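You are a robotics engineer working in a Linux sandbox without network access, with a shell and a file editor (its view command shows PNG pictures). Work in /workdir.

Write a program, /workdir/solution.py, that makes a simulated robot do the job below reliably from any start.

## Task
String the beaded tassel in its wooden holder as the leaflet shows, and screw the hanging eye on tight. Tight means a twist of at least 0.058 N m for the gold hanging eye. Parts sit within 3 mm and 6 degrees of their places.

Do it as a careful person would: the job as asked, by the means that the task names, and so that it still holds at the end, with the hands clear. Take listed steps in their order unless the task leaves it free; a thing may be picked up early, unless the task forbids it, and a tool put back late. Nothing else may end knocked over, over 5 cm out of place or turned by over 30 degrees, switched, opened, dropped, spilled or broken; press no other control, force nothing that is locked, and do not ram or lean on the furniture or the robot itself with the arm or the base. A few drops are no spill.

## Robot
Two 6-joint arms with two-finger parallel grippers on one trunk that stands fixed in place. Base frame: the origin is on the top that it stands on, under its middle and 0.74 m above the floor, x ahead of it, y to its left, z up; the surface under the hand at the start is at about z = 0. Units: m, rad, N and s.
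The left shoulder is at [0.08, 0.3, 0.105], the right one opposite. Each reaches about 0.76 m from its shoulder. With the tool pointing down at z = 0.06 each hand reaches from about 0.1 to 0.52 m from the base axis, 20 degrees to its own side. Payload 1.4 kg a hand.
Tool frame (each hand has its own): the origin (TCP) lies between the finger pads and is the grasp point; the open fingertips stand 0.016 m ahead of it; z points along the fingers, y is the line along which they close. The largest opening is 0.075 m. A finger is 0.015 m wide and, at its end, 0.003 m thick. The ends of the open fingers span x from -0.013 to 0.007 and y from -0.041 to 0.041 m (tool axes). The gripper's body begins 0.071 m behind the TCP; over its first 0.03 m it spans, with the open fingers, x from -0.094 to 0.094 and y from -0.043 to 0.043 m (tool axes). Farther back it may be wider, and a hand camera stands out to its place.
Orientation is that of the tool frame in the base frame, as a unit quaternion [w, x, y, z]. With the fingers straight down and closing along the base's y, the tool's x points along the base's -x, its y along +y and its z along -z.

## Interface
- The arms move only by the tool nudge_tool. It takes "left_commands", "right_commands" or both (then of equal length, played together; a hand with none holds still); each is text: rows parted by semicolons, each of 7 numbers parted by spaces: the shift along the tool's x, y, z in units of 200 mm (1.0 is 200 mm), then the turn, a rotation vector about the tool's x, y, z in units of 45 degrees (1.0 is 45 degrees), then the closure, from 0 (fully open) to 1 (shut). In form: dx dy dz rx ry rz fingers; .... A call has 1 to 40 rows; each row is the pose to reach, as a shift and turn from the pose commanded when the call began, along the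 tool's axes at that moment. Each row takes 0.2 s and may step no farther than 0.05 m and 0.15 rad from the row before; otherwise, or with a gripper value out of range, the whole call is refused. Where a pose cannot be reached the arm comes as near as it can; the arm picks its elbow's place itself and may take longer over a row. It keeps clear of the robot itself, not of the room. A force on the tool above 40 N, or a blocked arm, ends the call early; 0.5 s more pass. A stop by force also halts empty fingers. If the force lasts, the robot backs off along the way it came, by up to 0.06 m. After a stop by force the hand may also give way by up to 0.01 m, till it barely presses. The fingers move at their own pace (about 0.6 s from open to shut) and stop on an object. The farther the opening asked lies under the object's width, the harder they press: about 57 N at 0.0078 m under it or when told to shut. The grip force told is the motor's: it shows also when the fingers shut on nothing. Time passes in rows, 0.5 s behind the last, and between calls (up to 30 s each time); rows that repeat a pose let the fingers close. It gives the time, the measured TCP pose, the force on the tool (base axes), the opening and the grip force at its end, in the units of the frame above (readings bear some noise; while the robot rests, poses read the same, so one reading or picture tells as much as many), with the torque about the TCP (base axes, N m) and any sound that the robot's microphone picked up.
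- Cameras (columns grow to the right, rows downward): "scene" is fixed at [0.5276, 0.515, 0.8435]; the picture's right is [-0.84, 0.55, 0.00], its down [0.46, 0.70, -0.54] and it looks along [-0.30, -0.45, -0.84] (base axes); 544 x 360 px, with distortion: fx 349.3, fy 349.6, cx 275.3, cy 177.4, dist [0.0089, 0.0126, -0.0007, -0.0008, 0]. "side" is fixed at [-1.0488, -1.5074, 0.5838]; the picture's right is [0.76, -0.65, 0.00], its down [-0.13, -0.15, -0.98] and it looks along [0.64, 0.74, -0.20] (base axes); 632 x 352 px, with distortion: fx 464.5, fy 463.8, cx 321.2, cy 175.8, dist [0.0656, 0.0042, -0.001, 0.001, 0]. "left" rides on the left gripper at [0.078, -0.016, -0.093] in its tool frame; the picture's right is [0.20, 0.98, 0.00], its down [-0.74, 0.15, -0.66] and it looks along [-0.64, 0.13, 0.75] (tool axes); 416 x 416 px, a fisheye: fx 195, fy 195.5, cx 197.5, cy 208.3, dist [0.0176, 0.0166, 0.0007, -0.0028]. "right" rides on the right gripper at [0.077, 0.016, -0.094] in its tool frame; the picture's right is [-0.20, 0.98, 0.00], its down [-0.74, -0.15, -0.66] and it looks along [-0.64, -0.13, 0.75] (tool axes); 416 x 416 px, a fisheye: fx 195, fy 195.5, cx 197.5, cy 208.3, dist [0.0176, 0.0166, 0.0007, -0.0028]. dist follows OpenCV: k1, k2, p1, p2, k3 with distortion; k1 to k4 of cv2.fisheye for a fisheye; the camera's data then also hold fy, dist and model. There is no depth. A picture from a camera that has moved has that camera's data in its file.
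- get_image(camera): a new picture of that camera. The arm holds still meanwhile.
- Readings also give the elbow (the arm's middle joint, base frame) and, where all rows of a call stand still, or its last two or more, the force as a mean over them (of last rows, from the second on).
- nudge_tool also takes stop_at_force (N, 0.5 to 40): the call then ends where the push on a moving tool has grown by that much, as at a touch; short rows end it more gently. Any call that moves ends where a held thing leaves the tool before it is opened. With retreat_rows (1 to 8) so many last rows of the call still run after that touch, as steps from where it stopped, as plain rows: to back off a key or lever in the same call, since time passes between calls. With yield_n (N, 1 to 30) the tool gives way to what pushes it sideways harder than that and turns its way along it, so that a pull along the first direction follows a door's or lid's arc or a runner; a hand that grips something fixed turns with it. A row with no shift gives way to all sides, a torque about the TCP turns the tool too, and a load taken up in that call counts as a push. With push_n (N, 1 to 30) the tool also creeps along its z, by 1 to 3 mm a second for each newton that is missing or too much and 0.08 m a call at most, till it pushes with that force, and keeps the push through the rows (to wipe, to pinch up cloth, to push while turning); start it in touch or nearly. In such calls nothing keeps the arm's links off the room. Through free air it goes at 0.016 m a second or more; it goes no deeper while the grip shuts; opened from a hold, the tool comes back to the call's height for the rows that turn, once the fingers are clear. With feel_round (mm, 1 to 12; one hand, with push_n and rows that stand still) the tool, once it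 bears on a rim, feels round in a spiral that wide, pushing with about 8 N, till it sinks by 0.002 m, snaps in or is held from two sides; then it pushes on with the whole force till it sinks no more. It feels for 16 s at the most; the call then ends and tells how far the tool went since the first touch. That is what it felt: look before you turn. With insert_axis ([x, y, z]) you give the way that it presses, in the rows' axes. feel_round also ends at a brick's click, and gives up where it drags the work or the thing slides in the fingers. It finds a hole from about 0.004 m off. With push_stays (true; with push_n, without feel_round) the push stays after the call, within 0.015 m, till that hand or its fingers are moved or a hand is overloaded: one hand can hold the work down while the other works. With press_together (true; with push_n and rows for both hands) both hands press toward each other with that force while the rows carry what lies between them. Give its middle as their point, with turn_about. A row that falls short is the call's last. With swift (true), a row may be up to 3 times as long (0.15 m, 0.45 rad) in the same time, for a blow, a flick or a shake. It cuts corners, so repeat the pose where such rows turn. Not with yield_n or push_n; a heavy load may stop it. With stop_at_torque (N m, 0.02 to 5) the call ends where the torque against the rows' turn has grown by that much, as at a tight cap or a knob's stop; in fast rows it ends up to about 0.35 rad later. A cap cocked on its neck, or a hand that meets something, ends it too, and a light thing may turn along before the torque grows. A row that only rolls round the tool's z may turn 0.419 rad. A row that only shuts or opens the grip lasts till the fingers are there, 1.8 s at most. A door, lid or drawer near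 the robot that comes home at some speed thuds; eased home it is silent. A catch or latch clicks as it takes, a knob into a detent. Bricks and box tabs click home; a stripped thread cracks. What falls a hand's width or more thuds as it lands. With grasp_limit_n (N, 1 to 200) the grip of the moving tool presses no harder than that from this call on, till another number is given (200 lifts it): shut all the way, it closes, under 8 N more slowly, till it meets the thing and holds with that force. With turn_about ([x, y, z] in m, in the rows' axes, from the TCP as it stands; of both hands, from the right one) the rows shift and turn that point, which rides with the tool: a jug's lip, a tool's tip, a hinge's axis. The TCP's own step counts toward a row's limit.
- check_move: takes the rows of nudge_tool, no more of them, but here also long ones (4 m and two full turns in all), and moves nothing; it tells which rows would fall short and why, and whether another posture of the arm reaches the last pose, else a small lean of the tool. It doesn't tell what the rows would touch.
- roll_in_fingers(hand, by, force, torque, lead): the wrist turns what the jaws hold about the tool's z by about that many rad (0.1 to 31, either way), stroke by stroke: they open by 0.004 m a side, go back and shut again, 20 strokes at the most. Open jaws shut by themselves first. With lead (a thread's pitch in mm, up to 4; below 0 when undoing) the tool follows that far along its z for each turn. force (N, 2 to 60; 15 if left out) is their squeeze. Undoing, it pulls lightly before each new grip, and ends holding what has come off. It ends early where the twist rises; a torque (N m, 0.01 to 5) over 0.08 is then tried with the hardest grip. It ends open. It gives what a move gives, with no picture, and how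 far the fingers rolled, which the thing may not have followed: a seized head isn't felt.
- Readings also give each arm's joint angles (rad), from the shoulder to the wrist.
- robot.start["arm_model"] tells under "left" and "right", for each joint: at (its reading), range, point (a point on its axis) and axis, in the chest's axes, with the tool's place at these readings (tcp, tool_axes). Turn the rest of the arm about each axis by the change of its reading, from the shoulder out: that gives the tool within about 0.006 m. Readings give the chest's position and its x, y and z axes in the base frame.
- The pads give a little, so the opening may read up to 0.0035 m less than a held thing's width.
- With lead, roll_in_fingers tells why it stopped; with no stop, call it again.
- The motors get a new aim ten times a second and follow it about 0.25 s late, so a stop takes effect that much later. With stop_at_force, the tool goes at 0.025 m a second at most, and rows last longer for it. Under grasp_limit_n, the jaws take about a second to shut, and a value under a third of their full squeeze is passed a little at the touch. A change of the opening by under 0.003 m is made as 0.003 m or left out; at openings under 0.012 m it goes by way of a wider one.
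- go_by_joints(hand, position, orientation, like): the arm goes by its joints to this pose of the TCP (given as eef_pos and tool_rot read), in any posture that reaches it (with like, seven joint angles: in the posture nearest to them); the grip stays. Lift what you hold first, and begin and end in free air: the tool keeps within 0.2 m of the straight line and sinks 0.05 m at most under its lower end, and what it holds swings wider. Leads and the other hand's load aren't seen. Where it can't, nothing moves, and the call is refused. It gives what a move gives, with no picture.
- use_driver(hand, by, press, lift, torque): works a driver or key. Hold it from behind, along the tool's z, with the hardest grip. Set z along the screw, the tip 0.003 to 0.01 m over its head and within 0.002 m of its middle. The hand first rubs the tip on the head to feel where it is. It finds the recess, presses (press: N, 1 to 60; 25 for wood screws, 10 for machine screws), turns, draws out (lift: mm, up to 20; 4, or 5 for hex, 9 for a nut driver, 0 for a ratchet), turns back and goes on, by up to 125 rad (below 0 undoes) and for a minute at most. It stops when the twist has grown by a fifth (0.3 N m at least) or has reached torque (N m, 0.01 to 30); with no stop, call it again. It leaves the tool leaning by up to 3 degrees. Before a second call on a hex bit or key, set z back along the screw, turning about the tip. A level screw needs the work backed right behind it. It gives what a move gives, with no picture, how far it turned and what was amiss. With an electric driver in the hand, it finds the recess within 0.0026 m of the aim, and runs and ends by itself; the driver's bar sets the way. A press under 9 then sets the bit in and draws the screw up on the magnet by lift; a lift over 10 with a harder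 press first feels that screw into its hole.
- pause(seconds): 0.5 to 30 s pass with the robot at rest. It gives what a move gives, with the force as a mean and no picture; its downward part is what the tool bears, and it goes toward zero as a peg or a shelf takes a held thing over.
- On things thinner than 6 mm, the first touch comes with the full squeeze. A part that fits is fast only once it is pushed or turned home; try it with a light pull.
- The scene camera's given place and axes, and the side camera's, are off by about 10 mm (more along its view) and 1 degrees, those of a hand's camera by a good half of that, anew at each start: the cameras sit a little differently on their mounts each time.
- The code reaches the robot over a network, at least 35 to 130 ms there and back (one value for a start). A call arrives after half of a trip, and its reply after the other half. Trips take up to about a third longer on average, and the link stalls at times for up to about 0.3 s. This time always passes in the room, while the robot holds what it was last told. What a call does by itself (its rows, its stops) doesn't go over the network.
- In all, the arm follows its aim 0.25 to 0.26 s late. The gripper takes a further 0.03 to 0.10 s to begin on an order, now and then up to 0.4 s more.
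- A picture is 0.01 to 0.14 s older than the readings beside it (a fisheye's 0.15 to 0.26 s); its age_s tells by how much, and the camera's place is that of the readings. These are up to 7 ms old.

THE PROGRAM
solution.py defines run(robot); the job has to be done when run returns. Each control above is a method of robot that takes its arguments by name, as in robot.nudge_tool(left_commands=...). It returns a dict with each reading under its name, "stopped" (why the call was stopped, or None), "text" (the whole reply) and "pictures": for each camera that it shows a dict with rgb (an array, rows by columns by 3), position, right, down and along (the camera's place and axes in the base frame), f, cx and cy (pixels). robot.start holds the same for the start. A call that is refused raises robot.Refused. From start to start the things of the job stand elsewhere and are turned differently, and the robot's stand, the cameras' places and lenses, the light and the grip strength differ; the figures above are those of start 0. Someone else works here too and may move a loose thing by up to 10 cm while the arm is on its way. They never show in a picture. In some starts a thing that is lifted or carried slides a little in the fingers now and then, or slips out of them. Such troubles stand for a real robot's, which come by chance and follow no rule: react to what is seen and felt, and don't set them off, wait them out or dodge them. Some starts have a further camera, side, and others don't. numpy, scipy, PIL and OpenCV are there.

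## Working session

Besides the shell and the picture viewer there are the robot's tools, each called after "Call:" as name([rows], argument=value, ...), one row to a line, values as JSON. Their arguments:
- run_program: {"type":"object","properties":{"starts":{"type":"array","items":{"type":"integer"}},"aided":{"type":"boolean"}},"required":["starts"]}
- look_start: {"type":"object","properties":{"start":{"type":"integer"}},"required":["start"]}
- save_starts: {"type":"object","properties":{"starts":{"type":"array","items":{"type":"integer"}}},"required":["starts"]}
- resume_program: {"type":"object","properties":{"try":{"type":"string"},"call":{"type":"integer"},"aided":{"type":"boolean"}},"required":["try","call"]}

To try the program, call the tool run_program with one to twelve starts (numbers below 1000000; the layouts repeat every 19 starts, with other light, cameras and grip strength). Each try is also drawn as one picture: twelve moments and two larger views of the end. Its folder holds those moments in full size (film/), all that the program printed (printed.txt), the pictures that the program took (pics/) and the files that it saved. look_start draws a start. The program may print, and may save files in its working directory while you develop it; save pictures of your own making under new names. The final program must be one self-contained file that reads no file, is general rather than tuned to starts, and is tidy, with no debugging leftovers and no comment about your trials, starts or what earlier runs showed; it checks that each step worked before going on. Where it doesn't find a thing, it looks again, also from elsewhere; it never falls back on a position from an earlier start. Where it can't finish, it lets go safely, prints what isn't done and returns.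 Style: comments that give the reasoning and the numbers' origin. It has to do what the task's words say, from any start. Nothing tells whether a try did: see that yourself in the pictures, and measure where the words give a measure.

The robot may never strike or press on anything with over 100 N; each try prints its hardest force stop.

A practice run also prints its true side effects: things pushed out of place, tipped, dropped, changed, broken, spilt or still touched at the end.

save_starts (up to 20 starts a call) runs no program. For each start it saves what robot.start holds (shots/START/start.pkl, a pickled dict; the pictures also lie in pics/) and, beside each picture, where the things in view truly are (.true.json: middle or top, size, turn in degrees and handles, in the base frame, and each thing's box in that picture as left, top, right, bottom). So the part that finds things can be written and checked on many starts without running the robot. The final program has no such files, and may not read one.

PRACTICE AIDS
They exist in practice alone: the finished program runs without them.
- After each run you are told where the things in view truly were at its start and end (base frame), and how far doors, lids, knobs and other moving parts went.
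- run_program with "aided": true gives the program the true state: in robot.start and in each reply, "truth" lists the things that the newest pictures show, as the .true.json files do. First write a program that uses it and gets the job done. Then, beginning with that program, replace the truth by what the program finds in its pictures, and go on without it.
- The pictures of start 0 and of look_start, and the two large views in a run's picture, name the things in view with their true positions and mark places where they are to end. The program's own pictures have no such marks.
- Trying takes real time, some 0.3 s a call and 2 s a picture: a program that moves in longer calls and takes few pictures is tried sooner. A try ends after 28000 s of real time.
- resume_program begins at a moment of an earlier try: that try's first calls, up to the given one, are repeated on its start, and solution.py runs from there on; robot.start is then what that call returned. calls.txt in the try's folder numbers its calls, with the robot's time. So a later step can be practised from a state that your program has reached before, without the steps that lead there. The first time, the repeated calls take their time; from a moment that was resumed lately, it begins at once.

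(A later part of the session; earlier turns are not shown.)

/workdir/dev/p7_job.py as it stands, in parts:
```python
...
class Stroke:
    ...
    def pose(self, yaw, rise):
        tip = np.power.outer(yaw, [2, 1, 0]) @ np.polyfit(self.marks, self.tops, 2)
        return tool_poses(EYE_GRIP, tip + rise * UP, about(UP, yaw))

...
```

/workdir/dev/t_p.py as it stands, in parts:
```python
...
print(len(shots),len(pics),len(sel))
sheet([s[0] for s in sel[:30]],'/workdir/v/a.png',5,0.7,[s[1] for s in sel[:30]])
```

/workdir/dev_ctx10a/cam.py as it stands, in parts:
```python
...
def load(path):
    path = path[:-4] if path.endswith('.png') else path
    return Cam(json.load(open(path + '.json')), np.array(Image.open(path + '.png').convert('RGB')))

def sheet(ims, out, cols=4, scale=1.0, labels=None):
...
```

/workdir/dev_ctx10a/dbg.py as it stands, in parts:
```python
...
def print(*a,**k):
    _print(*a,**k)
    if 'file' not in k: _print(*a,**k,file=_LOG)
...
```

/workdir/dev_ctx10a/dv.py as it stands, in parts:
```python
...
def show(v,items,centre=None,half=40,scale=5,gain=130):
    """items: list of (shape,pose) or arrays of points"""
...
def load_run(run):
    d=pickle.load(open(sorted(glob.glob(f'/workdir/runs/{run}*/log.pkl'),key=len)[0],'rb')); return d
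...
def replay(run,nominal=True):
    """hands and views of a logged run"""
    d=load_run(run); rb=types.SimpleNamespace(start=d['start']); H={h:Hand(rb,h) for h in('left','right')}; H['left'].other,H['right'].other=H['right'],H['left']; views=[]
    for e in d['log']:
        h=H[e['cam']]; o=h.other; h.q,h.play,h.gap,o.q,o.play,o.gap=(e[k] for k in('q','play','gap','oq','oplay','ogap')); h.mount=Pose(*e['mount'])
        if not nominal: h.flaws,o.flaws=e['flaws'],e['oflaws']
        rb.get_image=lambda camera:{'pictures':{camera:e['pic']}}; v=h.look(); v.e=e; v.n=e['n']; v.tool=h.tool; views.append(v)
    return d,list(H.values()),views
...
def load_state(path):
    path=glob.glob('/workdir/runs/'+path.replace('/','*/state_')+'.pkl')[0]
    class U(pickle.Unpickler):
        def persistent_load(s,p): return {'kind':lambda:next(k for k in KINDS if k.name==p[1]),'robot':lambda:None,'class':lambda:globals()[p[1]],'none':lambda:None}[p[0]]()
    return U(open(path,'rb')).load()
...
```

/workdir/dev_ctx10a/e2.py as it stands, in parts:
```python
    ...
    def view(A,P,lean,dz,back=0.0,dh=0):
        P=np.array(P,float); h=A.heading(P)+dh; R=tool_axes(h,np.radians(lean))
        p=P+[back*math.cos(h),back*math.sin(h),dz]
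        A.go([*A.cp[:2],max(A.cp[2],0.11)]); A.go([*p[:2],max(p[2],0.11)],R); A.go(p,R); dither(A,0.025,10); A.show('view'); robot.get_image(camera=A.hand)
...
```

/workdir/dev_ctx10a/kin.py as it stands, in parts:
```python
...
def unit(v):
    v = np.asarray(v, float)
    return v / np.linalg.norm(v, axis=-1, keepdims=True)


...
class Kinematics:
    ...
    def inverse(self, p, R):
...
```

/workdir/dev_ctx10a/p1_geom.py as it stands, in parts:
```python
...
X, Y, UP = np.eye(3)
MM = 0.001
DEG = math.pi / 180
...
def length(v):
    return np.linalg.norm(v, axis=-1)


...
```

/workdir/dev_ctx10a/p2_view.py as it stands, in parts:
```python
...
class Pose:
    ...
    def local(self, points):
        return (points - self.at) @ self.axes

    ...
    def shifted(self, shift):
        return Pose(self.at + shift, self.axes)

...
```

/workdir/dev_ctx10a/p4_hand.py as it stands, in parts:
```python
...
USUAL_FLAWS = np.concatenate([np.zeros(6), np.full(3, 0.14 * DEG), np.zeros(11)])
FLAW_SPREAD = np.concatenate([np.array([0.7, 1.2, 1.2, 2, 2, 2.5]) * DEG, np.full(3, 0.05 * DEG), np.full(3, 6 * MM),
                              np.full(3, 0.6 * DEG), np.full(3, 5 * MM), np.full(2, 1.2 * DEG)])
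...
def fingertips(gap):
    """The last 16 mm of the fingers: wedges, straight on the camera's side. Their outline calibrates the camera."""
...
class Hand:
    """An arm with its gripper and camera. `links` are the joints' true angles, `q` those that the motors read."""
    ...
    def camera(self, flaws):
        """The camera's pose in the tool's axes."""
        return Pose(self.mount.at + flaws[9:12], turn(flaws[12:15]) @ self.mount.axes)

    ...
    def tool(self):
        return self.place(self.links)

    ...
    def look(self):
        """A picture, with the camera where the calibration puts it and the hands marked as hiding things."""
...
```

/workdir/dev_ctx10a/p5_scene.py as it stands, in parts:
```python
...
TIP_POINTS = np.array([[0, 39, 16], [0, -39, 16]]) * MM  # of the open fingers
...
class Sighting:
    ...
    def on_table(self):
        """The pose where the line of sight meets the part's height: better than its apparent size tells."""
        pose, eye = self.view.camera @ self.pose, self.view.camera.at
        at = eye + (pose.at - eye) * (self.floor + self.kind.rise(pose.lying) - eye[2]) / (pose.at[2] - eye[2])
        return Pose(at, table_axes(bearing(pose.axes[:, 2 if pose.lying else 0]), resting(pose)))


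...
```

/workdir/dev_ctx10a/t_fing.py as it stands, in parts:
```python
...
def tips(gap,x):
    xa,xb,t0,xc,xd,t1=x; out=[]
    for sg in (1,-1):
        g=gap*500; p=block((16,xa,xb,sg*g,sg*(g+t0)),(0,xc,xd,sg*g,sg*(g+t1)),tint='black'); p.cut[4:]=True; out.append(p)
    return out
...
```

```bash
cd /workdir/dev; cat > t_x.py <<'EOF'
from dv import *
d=load_run('062_start137')
last=None
for e in d['log']:
    if e['n']>460: break
    f=e['flaws'] if e['cam']=='left' else e['oflaws']
    g=[t['centre'] for t in e['truth'] or [] if t['name']=='green bead']
    if last is None or abs((f-last)/FLAW_SPREAD).max()>0.1 or (g and g!=lg):
        print(e['n'],e['cam'][0],np.round((f-USUAL_FLAWS)/FLAW_SPREAD,1),g); last=f
    lg=g or (lg if last is not None and 'lg' in dir() else g)
EOF
python3 t_x.py | cut -c1-200
```

```text
6 l [0. 0. 0. 0. 0. 0. 0. 0. 0. 0. 0. 0. 0. 0. 0. 0. 0. 0. 0. 0.] [[0.313, 0.254, 0.011]]
36 r [ 1.2 -1.7 -1.1 -0.   0.3  2.1 -1.  -0.7 -0.1 -0.4 -0.2 -0.3 -0.9  2.4 -0.3 -0.8 -0.3 -1.7 -1.1 -1.6] [[0.313, 0.254, 0.011]]
42 r [ 1.3 -1.8 -1.2 -0.   0.2  2.1 -0.9 -0.6 -0.1 -0.4 -0.2 -0.3 -0.9  2.4 -0.3 -0.5 -0.2 -1.6 -0.9 -1.7] [[0.313, 0.254, 0.011]]
81 r [ 1.2 -1.8 -1.3  0.   0.1  2.2 -0.8 -0.6 -0.1 -0.4 -0.2 -0.3 -0.9  2.6 -0.2 -0.6  0.1 -1.5 -0.9 -1.6] [[0.313, 0.254, 0.011]]
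146 r [ 1.1 -1.8 -1.3  0.   0.1  2.2 -0.7 -0.6 -0.1 -0.4 -0.2 -0.3 -0.8  2.7 -0.2 -0.5  0.3 -1.3 -0.9 -1.6] [[0.313, 0.254, 0.011]]
208 r [ 1.  -1.9 -1.3  0.   0.   2.2 -0.7 -0.6 -0.1 -0.5 -0.2 -0.3 -0.8  2.8 -0.2 -0.4  0.5 -1.2 -0.8 -1.8] [[0.313, 0.254, 0.011]]
370 l [ 0.7 -1.8 -1.5  0.1 -0.2  2.1 -0.2 -0.7 -0.1 -0.4 -0.2 -0.3 -0.9  2.7 -0.2 -0.3  0.5 -1.2 -0.6 -1.9] [[0.313, 0.254, 0.011]]
376 l [ 0.6 -1.8 -1.3  0.  -0.3  2.1 -0.3 -0.6 -0.1 -0.4 -0.2 -0.3 -0.9  2.7 -0.2 -0.3  0.5 -1.2 -0.7 -2. ] [[0.313, 0.254, 0.011]]
386 l [ 0.6 -1.7 -1.2 -0.  -0.2  2.1 -0.4 -0.6 -0.1 -0.4 -0.2 -0.3 -0.9  2.6 -0.3 -0.3  0.5 -1.2 -0.8 -1.8] [[0.313, 0.254, 0.011]]
392 l [ 0.7 -1.8 -1.2 -0.1 -0.2  2.  -0.5 -0.6 -0.1 -0.4 -0.2 -0.3 -0.9  2.6 -0.3 -0.3  0.5 -1.2 -0.9 -1.7] [[0.313, 0.254, 0.011]]
403 l [ 0.7 -1.7 -1.2 -0.1 -0.2  2.  -0.6 -0.4 -0.1 -0.4 -0.2 -0.3 -0.9  2.6 -0.4 -0.3  0.4 -1.2 -1.1 -1.6] [[0.306, 0.246, 0.011]]
409 l [ 0.7 -1.6 -1.1 -0.1 -0.1  2.  -0.6 -0.5 -0.1 -0.4 -0.2 -0.3 -1.   2.5 -0.6 -0.3  0.4 -1.2 -1.2 -1.5] [[0.306, 0.246, 0.011]]
417 l [ 0.8 -1.5 -1.1 -0.1 -0.1  1.9 -0.7 -0.5 -0.1 -0.3 -0.3 -0.3 -1.   2.5 -0.8 -0.4  0.4 -1.3 -1.3 -1.3] [[0.3, 0.238, 0.011]]
426 r [ 0.8 -1.4 -1.3 -0.1 -0.   1.8 -0.8 -0.6 -0.  -0.3 -0.3 -0.3 -1.   2.4 -1.1 -0.4  0.3 -1.4 -1.4 -1.2] [[0.3, 0.238, 0.011]]
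435 l [ 0.9 -1.3 -1.4 -0.1 -0.   1.8 -0.8 -0.6 -0.  -0.2 -0.3 -0.4 -1.   2.4 -1.2 -0.4  0.4 -1.4 -1.4 -1.2] [[0.3, 0.238, 0.011]]
441 l [ 0.8 -1.3 -1.6 -0.1 -0.   1.7 -0.7 -0.6 -0.  -0.2 -0.3 -0.4 -1.   2.4 -1.3 -0.4  0.4 -1.4 -1.3 -1.1] [[0.3, 0.238, 0.011]]
448 l [ 0.8 -1.1 -1.7 -0.1 -0.1  1.7 -0.8 -0.6  0.   0.2 -0.3 -0.4 -1.1  2.  -1.4 -0.4  0.4 -1.3 -1.3 -1. ] [[0.3, 0.233, 0.055]]
452 l [ 0.8 -1.1 -1.7 -0.1 -0.1  1.7 -0.8 -0.6  0.   0.2 -0.3 -0.4 -1.1  2.  -1.4 -0.4  0.4 -1.3 -1.3 -1. ] [[0.313, -0.002, 0.22]]
457 l [ 0.8 -1.1 -1.7 -0.1 -0.1  1.7 -0.8 -0.6  0.   0.2 -0.3 -0.4 -1.1  2.  -1.4 -0.4  0.4 -1.3 -1.3 -1. ] [[0.312, -0.002, 0.22]]
460 l [ 0.8 -1.1 -1.7 -0.1 -0.1  1.7 -0.8 -0.6  0.   0.2 -0.3 -0.4 -1.1  2.  -1.4 -0.4  0.4 -1.3 -1.3 -1. ] [[0.318, 0.0, 0.222]]
```

```bash
cd /workdir/dev; cat > t_x.py <<'EOF'
from dv import *
job=load_state('062_start137/30'); sc=job.scene
d=load_run('062_start137'); T=d['start']['truth']
for h in job.hands:
    print(h.name,np.round((h.flaws-USUAL_FLAWS)/FLAW_SPREAD,1))
    print(' nominal tips',(h.mount.local(TIP_POINTS)*1e3).ravel())
    for t in sc.tips.get(h,[]): print('         tips',(t*1e3).ravel())
for th in sc.things:
    c=[t['centre'] for t in T if t['name']==th.kind.name] or [[0.3175,0,0]]
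    c=np.array(min(c,key=lambda p:length(np.array(p)[:2]-th.pose.at[:2])))
    print('%-17s'%th.kind.name,(th.pose.at[:2]*1e3).round(),'err',((th.pose.at-c)[:2]*1e3).round(),'w%.1f'%th.worth,' '.join('%s%d(%.0f,%.0f)'%(s.view.hand.name[0],s.view.n,*((s.on_table().at-th.pose.at)[:2]*1e3)) for s in th.sightings))
EOF
python3 t_x.py | cut -c1-260; sed -n 1,255p p2_view.py
```

```text
left [ 1.2 -1.7 -1.1 -0.   0.3  2.1 -1.  -0.7 -0.1 -0.4 -0.2 -0.3 -0.9  2.4 -0.3 -0.8 -0.3 -1.7 -1.1 -1.6]
 nominal tips [ 37.69  -6.1  129.67 -38.71 -18.1  119.47]
right [ 0.1 -0.1 -0.5 -0.8  0.   0.3 -0.1 -0.1 -0.  -0.3 -0.2  1.4 -0.4 -1.3 -0.5  0.8  0.3 -0.5 -0.1 -0.4]
 nominal tips [ 36.91 -17.85 128.26 -39.39  -5.73 138.96]
         tips [ 36.54 -15.3  120.55 -39.82  -3.4  131.06]
         tips [ 36.56 -15.31 120.68 -39.84  -3.32 130.88]
         tips [ 36.57 -15.35 120.76 -39.84  -3.44 130.94]
         tips [ 36.58 -15.27 120.59 -39.81  -3.34 130.89]
         tips [ 36.54 -15.35 120.64 -39.84  -3.42 131.07]
wooden holder     [323.   0.] err [6. 0.] w5.4 r29(-0,-0) r23(-0,2) r27(0,-0) r25(1,-1) l14(-0,-0) l16(-2,2) l12(1,-2) l10(-2,8)
red cord mould    [159. -49.] err [ 9. -0.] w3.7 r25(1,-1) r27(-1,0) r29(-1,0) l12(2,-1) l16(-1,0) l14(-0,1)
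red tassel skirt  [ 443. -159.] err [6. 3.] w2.2 r23(0,-1) r29(-0,1) r21(0,-0) r25(-1,-0) l16(0,1)
green bead        [318. 249.] err [ 5. -5.] w2.5 l12(0,1) l8(3,-4) r29(1,0) l14(-1,-1) l10(-5,3) r27(-0,1) r25(-0,-0)
gold bell cap     [261. 144.] err [ 7. -2.] w2.0 r29(0,0) l12(0,-1) l14(0,-0) l16(-1,1) r27(0,1) r25(-0,-1)
gold spacer ring  [ 402. -298.] err [9. 3.] w1.8 r23(-0,0) r21(1,0) r25(1,1) r29(-1,-0) r27(-1,0) l16(1,-5) l12(-0,2)
white bead        [ 374. -238.] err [8. 2.] w1.4 r21(-0,1) r23(-0,1) r25(1,0) r29(-1,-2) l14(1,-4) r27(3,-1)
black bead        [185. 253.] err [ 7. -5.] w1.1 l10(-0,1) l14(1,-1) r27(-0,1) r25(-0,-2)
gold spacer ring  [339. 166.] err [ 6. -4.] w1.5 r29(-0,0) l12(0,0) l8(4,-5) l14(-1,-1) r27(-0,2) r25(-0,-0)
gold hanging eye  [412. -91.] err [14.  3.] w1.7 r21(-0,0) r29(0,-1) r25(-1,-0) r23(1,-3) l14(-4,-0) l12(0,2) l10(-1,12) l16(-1,4)
red cord mould    [ 501. -104.] err [351. -55.] w0.2 r21(-0,-0)
red cord mould    [ 521. -147.] err [371. -98.] w0.2 r25(-0,-0)
white bead        [262. -68.] err [-104.  172.] w0.1 l10(-1,-1)
# ---------------------------------------------------------------- pictures

# Weights on red, green and blue, each taken relative to the table's. Those of the four hues add up to zero,
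# so shadows, paper and the grey fingers vanish in them.
TINTS = {"gold": (0.5, 0.5, -1), "red": (1, -0.5, -0.5), "green": (-1, 1, 0), "wood": (1, 0, -1),
         "white": (1 / 3, 1 / 3, 1 / 3), "black": (-1 / 3, -1 / 3, -1 / 3)}
LENS_CIRCLE = 222  # px from the middle of a fisheye picture; it is black farther out


class Piece:
    """A convex piece of a thing: the hull of some points. An edge between two `cut` points is no real edge."""

    def __init__(self, points, tint=None, cut=None):
        self.points, self.tint = np.asarray(points, float), tint
        self.cut = np.zeros(len(self.points), bool) if cut is None else np.asarray(cut)

    def faces(self):
        return np.unique(ConvexHull(self.points).equations.round(6), axis=0)

    def raised(self, height):
        return Piece(self.points + height * UP, self.tint, self.cut)

    def spun(self, angle):
        return Piece(self.points @ about(UP, angle).T, self.tint, self.cut)

    def bounds(self):
        """The faces, and planes that touch the edges and corners from 26 directions."""
        normals = unit([way for way in itertools.product((-1, 0, 1), repeat=3) if any(way)])
        return np.vstack([self.faces, np.column_stack([normals, -(normals @ self.points.T).max(1)])])

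    def distance(self, points):
        """The distance from the piece, or a little less; below zero inside."""
        return (points @ self.bounds[:, :3].T + self.bounds[:, 3]).max(-1)

    def blocks(self, eye, points, margin):
        """Whether the lines of sight to the points pass within the margin of the piece."""
        start = self.faces[:, :3] @ eye + self.faces[:, 3] - margin
        rate = (points - eye) @ self.faces[:, :3].T
        cross = -start / np.where(abs(rate) < 1e-12, 1e-12, rate)
        return np.where(rate < 0, cross, 0).max(-1) < np.minimum(np.where(rate < 0, 1, cross).min(-1), 1)


def revolve(profile, tint=None, count=48):
    """A turned piece from its (radius, height) pairs in mm."""
    ring = level(np.arange(count) * 2 * math.pi / count)
    return Piece(np.concatenate([(radius * ring + height * UP) * MM for radius, height in profile]), tint)


def block(*layers, tint=None):
    """A piece through rectangles (z, x from, x to, y from, y to) in mm."""
    return Piece([[x * MM, y * MM, z * MM] for z, *span in layers for x in span[:2] for y in span[2:]], tint)


@dataclass
class Pose:
    at: np.ndarray
    axes: np.ndarray = field(default_factory=lambda: np.eye(3))

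    def __call__(self, points):
        return np.asarray(points) @ self.axes.T + self.at

    def __matmul__(self, other):
        return Pose(self(other.at), self.axes @ other.axes)

    def local(self, points):
        return (points - self.at) @ self.axes

    def inverse(self):
        return Pose(-self.at @ self.axes, self.axes.T)

    def shifted(self, shift):
        return Pose(self.at + shift, self.axes)

    @property
    def lying(self):
        return bool(abs(self.axes[..., 2, 2]).max() < 0.5)


@dataclass
class Fit:
    pose: Pose
    support: float  # the share of the visible outline that lies on an edge in the picture
    seen: float  # the share of the outline that is not hidden
    spread: np.ndarray  # covariance of the shift and the turn

    def spread_at(self, point):
        rates = np.hstack([np.eye(3), np.cross(np.eye(3), self.pose.axes @ point).T])
        return rates @ self.spread @ rates.T


class View:
    """A picture with its camera. Colours are relative to the table's, which cancels light and colour cast."""

    def __init__(self, picture):
        axes = np.array([picture["right"], picture["down"], picture["along"]]).T
        self.camera = Pose(np.array(picture["position"], float), Rotation.from_matrix(axes).as_matrix())
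        self.focal = np.array([picture["f"], picture.get("fy", picture["f"])])
        self.middle = np.array([picture["cx"], picture["cy"]])
        self.fisheye = picture.get("model") == "fisheye"
        self.terms = np.array(picture.get("dist", (0, 0)))[:4 if self.fisheye else 2]
        self.blockers = []  # (pose, pieces) of the hands
        rgb = picture["rgb"].astype(np.float32)
        self.size = np.array(rgb.shape[1::-1])
        self.image = rgb / self.table_colour(rgb)

    def table_colour(self, rgb):
        # The middle of the table is in front of the leaflet and short of the next bench at every stand.
        pixels = np.mgrid[0:self.size[0]:4, 0:self.size[1] // (2 if self.fisheye else 1):4].reshape(2, -1).T
        spots, colours = self.on_level(pixels, 0.0), rgb[pixels[:, 1], pixels[:, 0]]
        lit = self.inside(pixels) & (colours.min(1) > 45)
        table = lit & (abs(spots[:, 0] - 0.22) < 0.22) & (abs(spots[:, 1]) < 0.42)
        return np.median(colours[table if table.sum() > 100 else lit], axis=0)

    def stretch(self, radius):
        return 1 + sum(term * radius ** (2 * k + 2) for k, term in enumerate(self.terms))

    def project(self, points):
        local = self.camera.local(points)
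        side = np.maximum(length(local[..., :2]), 1e-12)
        angle = np.minimum(np.arctan2(side, local[..., 2]), 1.5)
        radius = angle if self.fisheye else np.tan(angle)
        return local[..., :2] * (radius * self.stretch(radius) / side)[..., None] * self.focal + self.middle

    def rays(self, pixels):
        flat = (pixels - self.middle) / self.focal
        radius = length(flat)
        for _ in range(5):
            radius = length(flat) / self.stretch(radius)
        angle = (radius if self.fisheye else np.arctan(radius))[..., None]
        return np.concatenate([unit(flat) * np.sin(angle), np.cos(angle)], -1) @ self.camera.axes.T

    def on_level(self, pixels, height):
        rays = self.rays(pixels)
        return self.camera.at + rays * ((height - self.camera.at[2]) / np.minimum(rays[..., 2:], -1e-3))

    def inside(self, pixels):
        framed = ((pixels > 2) & (pixels < self.size - 3)).all(-1)
        return framed & (length(pixels - self.middle) < LENS_CIRCLE) if self.fisheye else framed

    def visible(self, points, margin=1.0 * MM):
        clear = self.inside(self.project(points))
        for pose, pieces in self.blockers:
            for piece in pieces:
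                clear &= ~piece.blocks(pose.local(self.camera.at), pose.local(points), margin)
        return clear

    def sample(self, plane, pixels):
        grid = np.float32(pixels).reshape(len(pixels), -1, 2)
        values = cv2.remap(plane, grid, None, cv2.INTER_CUBIC, borderMode=cv2.BORDER_REPLICATE)
        return values.reshape(pixels.shape[:-1] + plane.shape[2:])

    def outline(self, shape, pose):
        """Points on a thing's outline (in its own frame), their outward normals in the picture and their tints."""
        sight = unit(pose(np.mean([piece.points.mean(0) for piece in shape], 0)) - self.camera.at)
        frame = turn_onto(UP, sight)

        def flatten(points):
            local = (pose(points) - self.camera.at) @ frame
            return local[:, :2] / np.maximum(local[:, 2:], 1e-3) * self.focal[0]

        flats = [flatten(piece.points) for piece in shape]
        hulls = [cv2.convexHull(np.float32(flat), returnPoints=False).ravel() for flat in flats]
        points, along, tints = [], [], []
        for piece, flat, hull in zip(shape, flats, hulls):
            ring = np.append(hull, hull[0])
            run = np.append(0, np.cumsum(length(np.diff(flat[ring], axis=0))))
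            count = int(np.clip(run[-1] / 2, 24, 140))  # a point every second pixel
            steps = (np.arange(count) + 0.5) * run[-1] / count
            k = np.searchsorted(run, steps) - 1
            edge = piece.points[ring[k + 1]] - piece.points[ring[k]]
            spots = piece.points[ring[k]] + edge * ((steps - run[k]) / (run[k + 1] - run[k]))[:, None]
            keep = ~(piece.cut[ring[k]] & piece.cut[ring[k + 1]]) & (piece.tint is not None)
            for other, other_flat, other_hull in zip(shape, flats, hulls):
                if other is not piece:
                    corners = other_flat[other_hull]
                    inward = unit(np.roll(corners, -1, 0) - corners)[:, ::-1] * (-1, 1)
                    keep &= ((flatten(spots)[:, None] - corners) * inward).sum(-1).min(1) < -1
            points.append(spots[keep])
            along.append(unit(edge[keep]))
            tints += [piece.tint] * keep.sum()
        points = np.concatenate(points)
        step = unit(self.project(pose(points + 1e-4 * np.concatenate(along))) - self.project(pose(points)))
        return points, step[:, ::-1] * (1, -1), np.array(tints)

    @staticmethod
    def fall(change, tints):
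        """How much of each outline point's tint there is in a change of colour."""
        fall = (change * np.array([TINTS[tint] for tint in tints])).sum(-1)
        # In shade, or before paper, a white bead is the darker one.
        return np.where(tints == "white", np.hypot(fall, 2 * change @ TINTS["wood"]), fall)

    def edges(self, pixels, normals, tints, reach):
        """How far along each normal the steepest fall of the tint lies (px), and whether it is a real edge."""
        steps = np.arange(-reach - 1, reach + 1.01, 0.5)
        lines = pixels + steps[:, None, None] * normals
        profile = sum(self.sample(self.image, lines + k * normals[:, ::-1] * (0.8, -0.8)) for k in (-1, 0, 1)) / 3
        fall = self.fall(profile[:-4] - profile[4:], tints)
        top = fall[1:-1].argmax(0) + 1
        before, peak, after = (fall[top + k, np.arange(len(top))] for k in (-1, 0, 1))
        real = (peak > before) & (peak > after) & (peak > 0.03)
        for tint in set(tints):
            real[tints == tint] &= peak[tints == tint] > 0.3 * np.percentile((peak * real)[tints == tint], 75)
        return steps[top + 2] + 0.25 * (before - after) / np.where(real, before - 2 * peak + after, -1), real

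    def search(self, shape, guess, spread):
        """The shift across the line of sight, of up to 2.5 spreads, that puts most of the outline on edges."""
        points, normals, tints = self.outline(shape, guess)
        clear = np.flatnonzero(self.visible(guess(points)))
        if len(clear) < 6:
            return np.zeros(3)
        clear = clear[::len(clear) // 150 + 1]
        spots, normals = guess(points[clear]), normals[clear]
        sight = spots.mean(0) - self.camera.at
        steps = np.arange(-2.5 * spread, 2.5 * spread, max(1.5 * length(sight) / self.focal[0], spread / 12))
        shifts = np.stack(np.meshgrid(steps, steps, [0.0]), -1).reshape(-1, 3) @ turn_onto(UP, unit(sight)).T
        pixels = self.project(spots + shifts[:, None])
        change = self.sample(self.image, pixels - 1.5 * normals) - self.sample(self.image, pixels + 1.5 * normals)
        score = np.tanh(self.fall(change, tints[clear]) / 0.3).mean(1)
        return shifts[(score * (1 - 0.03 * (length(shifts) / spread) ** 2)).argmax()]

    def fit(self, shape, guess, shift, tilt, reaches=None):
        """Lay a thing's outline on the picture's edges. shift and tilt: how far the guess may be off, per axis.
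        reaches: how far (px) each round looks for edges; without them a search comes first."""
        # A seventh unknown lets blur widen or narrow the whole outline by a fifth of a pixel or so.
        prior = np.diag(np.concatenate([np.ones(3) * shift, np.ones(3) * tilt, [0.2]]) ** -2.0)
        total = np.zeros(7)
        if reaches is None:
            total[:3], reaches = self.search(shape, guess, np.max(shift)), (5, 4, 3, 2, 2)
        pose = guess.shifted(total[:3])
        for reach in reaches:
            points, normals, tints = self.outline(shape, pose)
            clear = self.visible(pose(points))
            if clear.sum() < 6:
                return Fit(guess, 0.0, 0.0, np.linalg.inv(prior)[:6, :6])
            spots, normals, tints = pose(points[clear]), normals[clear], tints[clear]
            pixels = self.project(spots)
            offset, firm = self.edges(pixels, normals, tints, reach)
            slide = np.stack([((self.project(spots + 1e-5 * e) - pixels) * normals).sum(1) / 1e-5
                              for e in np.eye(3)], -1)
            rates = np.column_stack([slide, np.cross(spots - pose.at, slide), np.ones(len(spots))])
            offset -= total[6]
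            step = np.zeros(7)
            for scale in (reach, reach / 2, 0.8, 0.5, 0.5):
                # Neighbouring points share their noise, so each counts as good to half a pixel only.
                weight = firm / (1 + ((offset - rates @ step) / scale) ** 2) / 0.5 ** 2
                knowledge = rates.T * weight @ rates + prior
                step = np.linalg.solve(knowledge, rates.T * weight @ offset - prior @ total)
            total += step
            pose = Pose(guess.at + total[:3], turn(total[3:6]) @ guess.axes)
        support = (firm * (abs(offset - rates @ step) < 0.8)).mean()
        return Fit(pose, support, clear.mean(), np.linalg.inv(knowledge)[:6, :6])
```

```bash
cd /workdir/dev; cat > t_x.py <<'EOF'
from dv import *
d,H,views=replay('062_start137')
ims=[];lab=[]
for v in views[:3]+views[6:7]:
    hand=v.hand
    tool, v.blockers = v.camera @ hand.camera(hand.flaws).inverse(), v.blockers[1:]
    sh=fingertips(0.075)
    fit = v.fit(sh, tool, 6 * MM, 0.6 * DEG, (14, 8, 4, 2, 2))
    fit2 = v.fit(sh, tool, 6 * MM, 0.6 * DEG)
    print(v.n,hand.name,fit.support,tool.local(fit.pose.at)/MM,fit2.support,tool.local(fit2.pose.at)/MM)
    ims.append(show(v,[(sh,tool),(sh,fit.pose),(sh,fit2.pose)],centre=np.array([197,200]),half=85,scale=4)); lab.append(v.n)
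sheet(ims,'/workdir/v/a.png',2,labels=lab)
EOF
python3 t_x.py
```

```text
6 left 0.5147058823529411 [-4.71 -0.23  2.87] 0.5074626865671642 [-4.68 -0.22  2.83]
8 left 0.5072463768115942 [-4.53 -0.16  2.47] 0.5072463768115942 [-4.52 -0.16  2.46]
10 left 0.5675675675675675 [-0.32  1.43 -6.17] 0.5588235294117647 [-4.94 -0.31  3.21]
19 right 1.0 [ 3.24  0.3  -7.5 ] 1.0 [ 3.24  0.3  -7.49]
```

View /workdir/v/a.png

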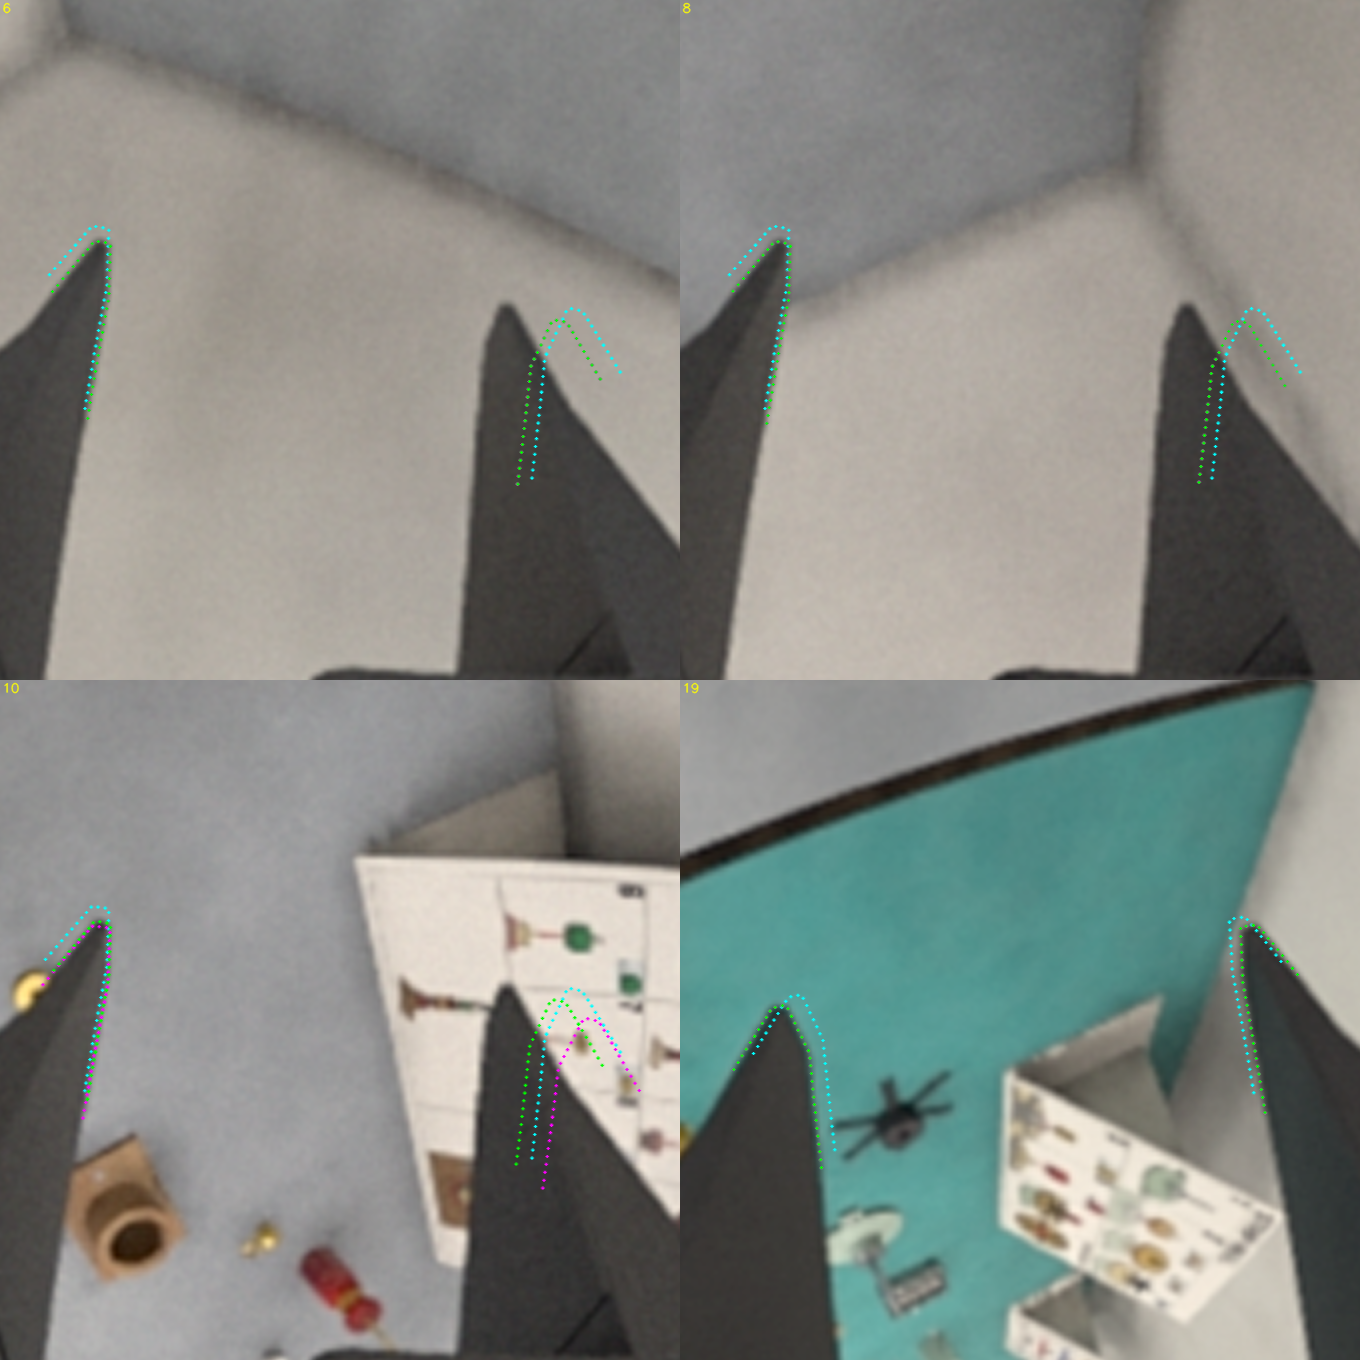

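Call:
save_starts(starts=[500,501,502,503,504,505,506,507,508,509,510,511,512,513,514,515,516,517,518,519])

```text
shots/500: start.pkl, pics/000_scene.true.json, pics/000_right.true.json, pics/000_left.true.json, pics/000_side.true.json
shots/501: start.pkl, pics/000_scene.true.json, pics/000_right.true.json, pics/000_left.true.json, pics/000_side.true.json
shots/502: start.pkl, pics/000_scene.true.json, pics/000_right.true.json, pics/000_left.true.json, pics/000_side.true.json
shots/503: start.pkl, pics/000_scene.true.json, pics/000_right.true.json, pics/000_left.true.json, pics/000_side.true.json
shots/504: start.pkl, pics/000_scene.true.json, pics/000_right.true.json, pics/000_left.true.json, pics/000_side.true.json
shots/505: start.pkl, pics/000_scene.true.json, pics/000_right.true.json, pics/000_left.true.json, pics/000_side.true.json
shots/506: start.pkl, pics/000_scene.true.json, pics/000_right.true.json, pics/000_left.true.json, pics/000_side.true.json
shots/507: start.pkl, pics/000_scene.true.json, pics/000_right.true.json, pics/000_left.true.json, pics/000_side.true.json
shots/508: start.pkl, pics/000_scene.true.json, pics/000_right.true.json, pics/000_left.true.json, pics/000_side.true.json
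shots/509: start.pkl, pics/000_scene.true.json, pics/000_right.true.json, pics/000_left.true.json, pics/000_side.true.json
shots/510: start.pkl, pics/000_scene.true.json, pics/000_right.true.json, pics/000_left.true.json, pics/000_side.true.json
shots/511: start.pkl, pics/000_scene.true.json, pics/000_right.true.json, pics/000_left.true.json, pics/000_side.true.json
shots/512: start.pkl, pics/000_scene.true.json, pics/000_right.true.json, pics/000_left.true.json, pics/000_side.true.json
shots/513: start.pkl, pics/000_scene.true.json, pics/000_right.true.json, pics/000_left.true.json, pics/000_side.true.json
shots/514: start.pkl, pics/000_scene.true.json, pics/000_right.true.json, pics/000_left.true.json, pics/000_side.true.json
shots/515: start.pkl, pics/000_scene.true.json, pics/000_right.true.json, pics/000_left.true.json, pics/000_side.true.json
shots/516: start.pkl, pics/000_scene.true.json, pics/000_right.true.json, pics/000_left.true.json, pics/000_side.true.json
shots/517: start.pkl, pics/000_scene.true.json, pics/000_right.true.json, pics/000_left.true.json, pics/000_side.true.json
shots/518: start.pkl, pics/000_scene.true.json, pics/000_right.true.json, pics/000_left.true.json, pics/000_side.true.json
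shots/519: start.pkl, pics/000_scene.true.json, pics/000_right.true.json, pics/000_left.true.json, pics/000_side.true.json
```

Call:
save_starts(starts=[520,521,522,523,524,525,526,527,528,529,530,531,532,533,534,535,536,537,538,539])

```text
shots/520: start.pkl, pics/000_scene.true.json, pics/000_right.true.json, pics/000_left.true.json, pics/000_side.true.json
shots/521: start.pkl, pics/000_scene.true.json, pics/000_right.true.json, pics/000_left.true.json, pics/000_side.true.json
shots/522: start.pkl, pics/000_scene.true.json, pics/000_right.true.json, pics/000_left.true.json, pics/000_side.true.json
shots/523: start.pkl, pics/000_scene.true.json, pics/000_right.true.json, pics/000_left.true.json, pics/000_side.true.json
shots/524: start.pkl, pics/000_scene.true.json, pics/000_right.true.json, pics/000_left.true.json, pics/000_side.true.json
shots/525: start.pkl, pics/000_scene.true.json, pics/000_right.true.json, pics/000_left.true.json, pics/000_side.true.json
shots/526: start.pkl, pics/000_scene.true.json, pics/000_right.true.json, pics/000_left.true.json, pics/000_side.true.json
shots/527: start.pkl, pics/000_scene.true.json, pics/000_right.true.json, pics/000_left.true.json, pics/000_side.true.json
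shots/528: start.pkl, pics/000_scene.true.json, pics/000_right.true.json, pics/000_left.true.json, pics/000_side.true.json
shots/529: start.pkl, pics/000_scene.true.json, pics/000_right.true.json, pics/000_left.true.json, pics/000_side.true.json
shots/530: start.pkl, pics/000_scene.true.json, pics/000_right.true.json, pics/000_left.true.json, pics/000_side.true.json
shots/531: start.pkl, pics/000_scene.true.json, pics/000_right.true.json, pics/000_left.true.json, pics/000_side.true.json
shots/532: start.pkl, pics/000_scene.true.json, pics/000_right.true.json, pics/000_left.true.json, pics/000_side.true.json
shots/533: start.pkl, pics/000_scene.true.json, pics/000_right.true.json, pics/000_left.true.json, pics/000_side.true.json
shots/534: start.pkl, pics/000_scene.true.json, pics/000_right.true.json, pics/000_left.true.json, pics/000_side.true.json
shots/535: start.pkl, pics/000_scene.true.json, pics/000_right.true.json, pics/000_left.true.json, pics/000_side.true.json
shots/536: start.pkl, pics/000_scene.true.json, pics/000_right.true.json, pics/000_left.true.json, pics/000_side.true.json
shots/537: start.pkl, pics/000_scene.true.json, pics/000_right.true.json, pics/000_left.true.json, pics/000_side.true.json
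shots/538: start.pkl, pics/000_scene.true.json, pics/000_right.true.json, pics/000_left.true.json, pics/000_side.true.json
shots/539: start.pkl, pics/000_scene.true.json, pics/000_right.true.json, pics/000_left.true.json, pics/000_side.true.json
```

Call:
save_starts(starts=[137,141,146,144,122,120,118,116,113,540,541,542,543,544,545,546,547,548,549,550])

```text
shots/137: start.pkl, pics/000_scene.true.json, pics/000_right.true.json, pics/000_left.true.json, pics/000_side.true.json
shots/141: start.pkl, pics/000_scene.true.json, pics/000_right.true.json, pics/000_left.true.json, pics/000_side.true.json
shots/146: start.pkl, pics/000_scene.true.json, pics/000_right.true.json, pics/000_left.true.json, pics/000_side.true.json
shots/144: start.pkl, pics/000_scene.true.json, pics/000_right.true.json, pics/000_left.true.json, pics/000_side.true.json
shots/122: start.pkl, pics/000_scene.true.json, pics/000_right.true.json, pics/000_left.true.json, pics/000_side.true.json
shots/120: start.pkl, pics/000_scene.true.json, pics/000_right.true.json, pics/000_left.true.json, pics/000_side.true.json
shots/118: start.pkl, pics/000_scene.true.json, pics/000_right.true.json, pics/000_left.true.json, pics/000_side.true.json
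shots/116: start.pkl, pics/000_scene.true.json, pics/000_right.true.json, pics/000_left.true.json, pics/000_side.true.json
shots/113: start.pkl, pics/000_scene.true.json, pics/000_right.true.json, pics/000_left.true.json, pics/000_side.true.json
shots/540: start.pkl, pics/000_scene.true.json, pics/000_right.true.json, pics/000_left.true.json, pics/000_side.true.json
shots/541: start.pkl, pics/000_scene.true.json, pics/000_right.true.json, pics/000_left.true.json, pics/000_side.true.json
shots/542: start.pkl, pics/000_scene.true.json, pics/000_right.true.json, pics/000_left.true.json, pics/000_side.true.json
shots/543: start.pkl, pics/000_scene.true.json, pics/000_right.true.json, pics/000_left.true.json, pics/000_side.true.json
shots/544: start.pkl, pics/000_scene.true.json, pics/000_right.true.json, pics/000_left.true.json, pics/000_side.true.json
shots/545: start.pkl, pics/000_scene.true.json, pics/000_right.true.json, pics/000_left.true.json, pics/000_side.true.json
shots/546: start.pkl, pics/000_scene.true.json, pics/000_right.true.json, pics/000_left.true.json, pics/000_side.true.json
shots/547: start.pkl, pics/000_scene.true.json, pics/000_right.true.json, pics/000_left.true.json, pics/000_side.true.json
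shots/548: start.pkl, pics/000_scene.true.json, pics/000_right.true.json, pics/000_left.true.json, pics/000_side.true.json
shots/549: start.pkl, pics/000_scene.true.json, pics/000_right.true.json, pics/000_left.true.json, pics/000_side.true.json
shots/550: start.pkl, pics/000_scene.true.json, pics/000_right.true.json, pics/000_left.true.json, pics/000_side.true.json
```

```bash
cd /workdir/dev; cat > t_tips.py <<'EOF'
from dv import *
rows=[]
for f in sorted(glob.glob('/workdir/shots/*/start.pkl'),key=lambda f:int(f.split('/')[3])):
    st=pickle.load(open(f,'rb')); rb=types.SimpleNamespace(start=st,get_image=lambda camera:st)
    H=[Hand(rb,h) for h in('left','right')]; H[0].other,H[1].other=H[1],H[0]
    for hand in H:
        v=hand.look(); tool,v.blockers=v.camera @ hand.camera(hand.flaws).inverse(), v.blockers[1:]
        sh=fingertips(hand.gap)
        old=v.fit(sh, tool, 6 * MM, 0.6 * DEG, (14, 8, 4, 2, 2))
        t=time.time()
        sight=unit(tool(16*MM*UP)-v.camera.at)
        fits=[v.fit(sh,tool.shifted(k*MM*sight),8*MM,0.6*DEG) for k in range(-36,37,9)]
        new=max(fits,key=lambda f:f.support)
        off=v.camera.local(new.pose(16*MM*UP))-v.camera.local(tool(16*MM*UP))
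        rows.append((*off/MM,old.support,new.support))
        if old.support<0.85 or new.support<0.85 or length(old.pose.at-new.pose.at)>1*MM or length(off)>16*MM:
            print(f.split('/')[3],hand.name,'old %.2f new %.2f'%(old.support,new.support),off/MM,'diff %.1f'%(length(old.pose.at-new.pose.at)/MM),np.array([f.support for f in fits]),'%.2fs'%(time.time()-t))
rows=np.array(rows); print(len(rows),'mean',rows.mean(0),'std',rows.std(0),'max',abs(rows).max(0),'min',rows.min(0))
EOF
python3 t_tips.py
```

```text
0 left old 0.81 new 0.81 [-2.19 -0.23 -3.36] diff 0.0 [0.56 0.57 0.57 0.81 0.81 0.5  0.5  0.5  0.5 ] 0.33s
6 right old 1.00 new 1.00 [ 4.14  2.1  19.71] diff 0.1 [0.61 0.5  0.61 0.49 0.51 1.   1.   1.   0.5 ] 0.33s
9 right old 0.52 new 0.89 [  5.43  -9.68 -12.42] diff 20.7 [0.49 0.5  0.89 0.89 0.51 0.52 0.51 0.51 0.53] 0.29s
137 left old 0.51 new 1.00 [-7.57 -3.08 22.75] diff 18.9 [0.52 0.48 0.51 0.51 0.51 0.5  1.   1.   1.  ] 0.32s
146 right old 1.00 new 1.00 [ 3.17  6.53 20.34] diff 0.1 [0.5  0.5  0.5  0.49 0.5  1.   1.   1.   0.5 ] 0.31s
503 right old 0.80 new 0.80 [-1.89  6.47  2.11] diff 0.1 [0.44 0.57 0.53 0.8  0.8  0.8  0.52 0.51 0.51] 0.27s
507 left old 0.83 new 0.83 [ 9.09 -2.44 -0.42] diff 0.1 [0.48 0.5  0.51 0.83 0.82 0.83 0.63 0.51 0.51] 0.22s
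509 right old 1.00 new 1.00 [  0.48  -2.33 -18.32] diff 0.1 [0.49 1.   1.   0.55 1.   0.55 0.49 0.48 0.48] 0.22s
510 right old 0.99 new 0.99 [ -1.72   6.47 -15.31] diff 0.1 [0.51 0.99 0.99 0.99 0.48 0.49 0.49 0.49 0.48] 0.26s
511 left old 1.00 new 1.00 [ 3.4  -0.41 22.86] diff 0.1 [0.47 0.47 0.48 0.49 0.5  0.51 1.   1.   0.51] 0.32s
513 left old 0.79 new 0.79 [ -4.21  -2.35 -10.32] diff 0.1 [0.51 0.55 0.79 0.79 0.79 0.5  0.5  0.5  0.5 ] 0.27s
517 left old 1.00 new 1.00 [ -0.06   0.53 -17.53] diff 0.1 [0.51 1.   1.   1.   0.51 0.51 0.5  0.5  0.5 ] 0.28s
521 left old 0.48 new 1.00 [ 5.53 -0.74 18.7 ] diff 14.1 [0.51 0.49 0.51 0.52 0.51 1.   1.   1.   0.5 ] 0.29s
522 right old 0.80 new 0.80 [-0.62 -0.54 -2.76] diff 0.0 [0.5  0.5  0.49 0.8  0.8  0.51 0.5  0.52 0.52] 0.27s
523 left old 1.00 new 1.00 [-5.97 -6.86 17.78] diff 0.1 [0.48 0.51 0.51 0.51 0.5  1.   1.   1.   0.51] 0.31s
532 left old 0.77 new 0.77 [ 2.52  1.29 -2.39] diff 0.0 [0.56 0.56 0.56 0.77 0.77 0.51 0.51 0.5  0.5 ] 0.29s
533 right old 0.99 new 1.00 [ -3.58   4.47 -19.08] diff 0.0 [0.62 0.53 0.99 1.   0.49 0.49 0.51 0.48 0.46] 0.28s
538 right old 0.97 new 0.97 [ -6.44   5.05 -16.8 ] diff 0.1 [0.6  0.53 0.97 0.54 0.47 0.51 0.49 0.47 0.47] 0.22s
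541 right old 0.83 new 0.83 [-1.26  0.27 -8.32] diff 0.1 [0.51 0.54 0.83 0.83 0.51 0.51 0.51 0.51 0.57] 0.23s
547 right old 0.99 new 0.99 [ -8.87   1.17 -16.36] diff 0.1 [0.49 0.99 0.99 0.99 0.49 0.51 0.51 0.5  0.51] 0.30s
158 mean [-0.29  0.38 -0.42  0.97  0.98] std [3.49 3.55 7.96 0.08 0.05] max [ 9.71  9.68 22.86  1.    1.  ] min [ -8.87  -9.68 -19.08   0.48   0.77]
```

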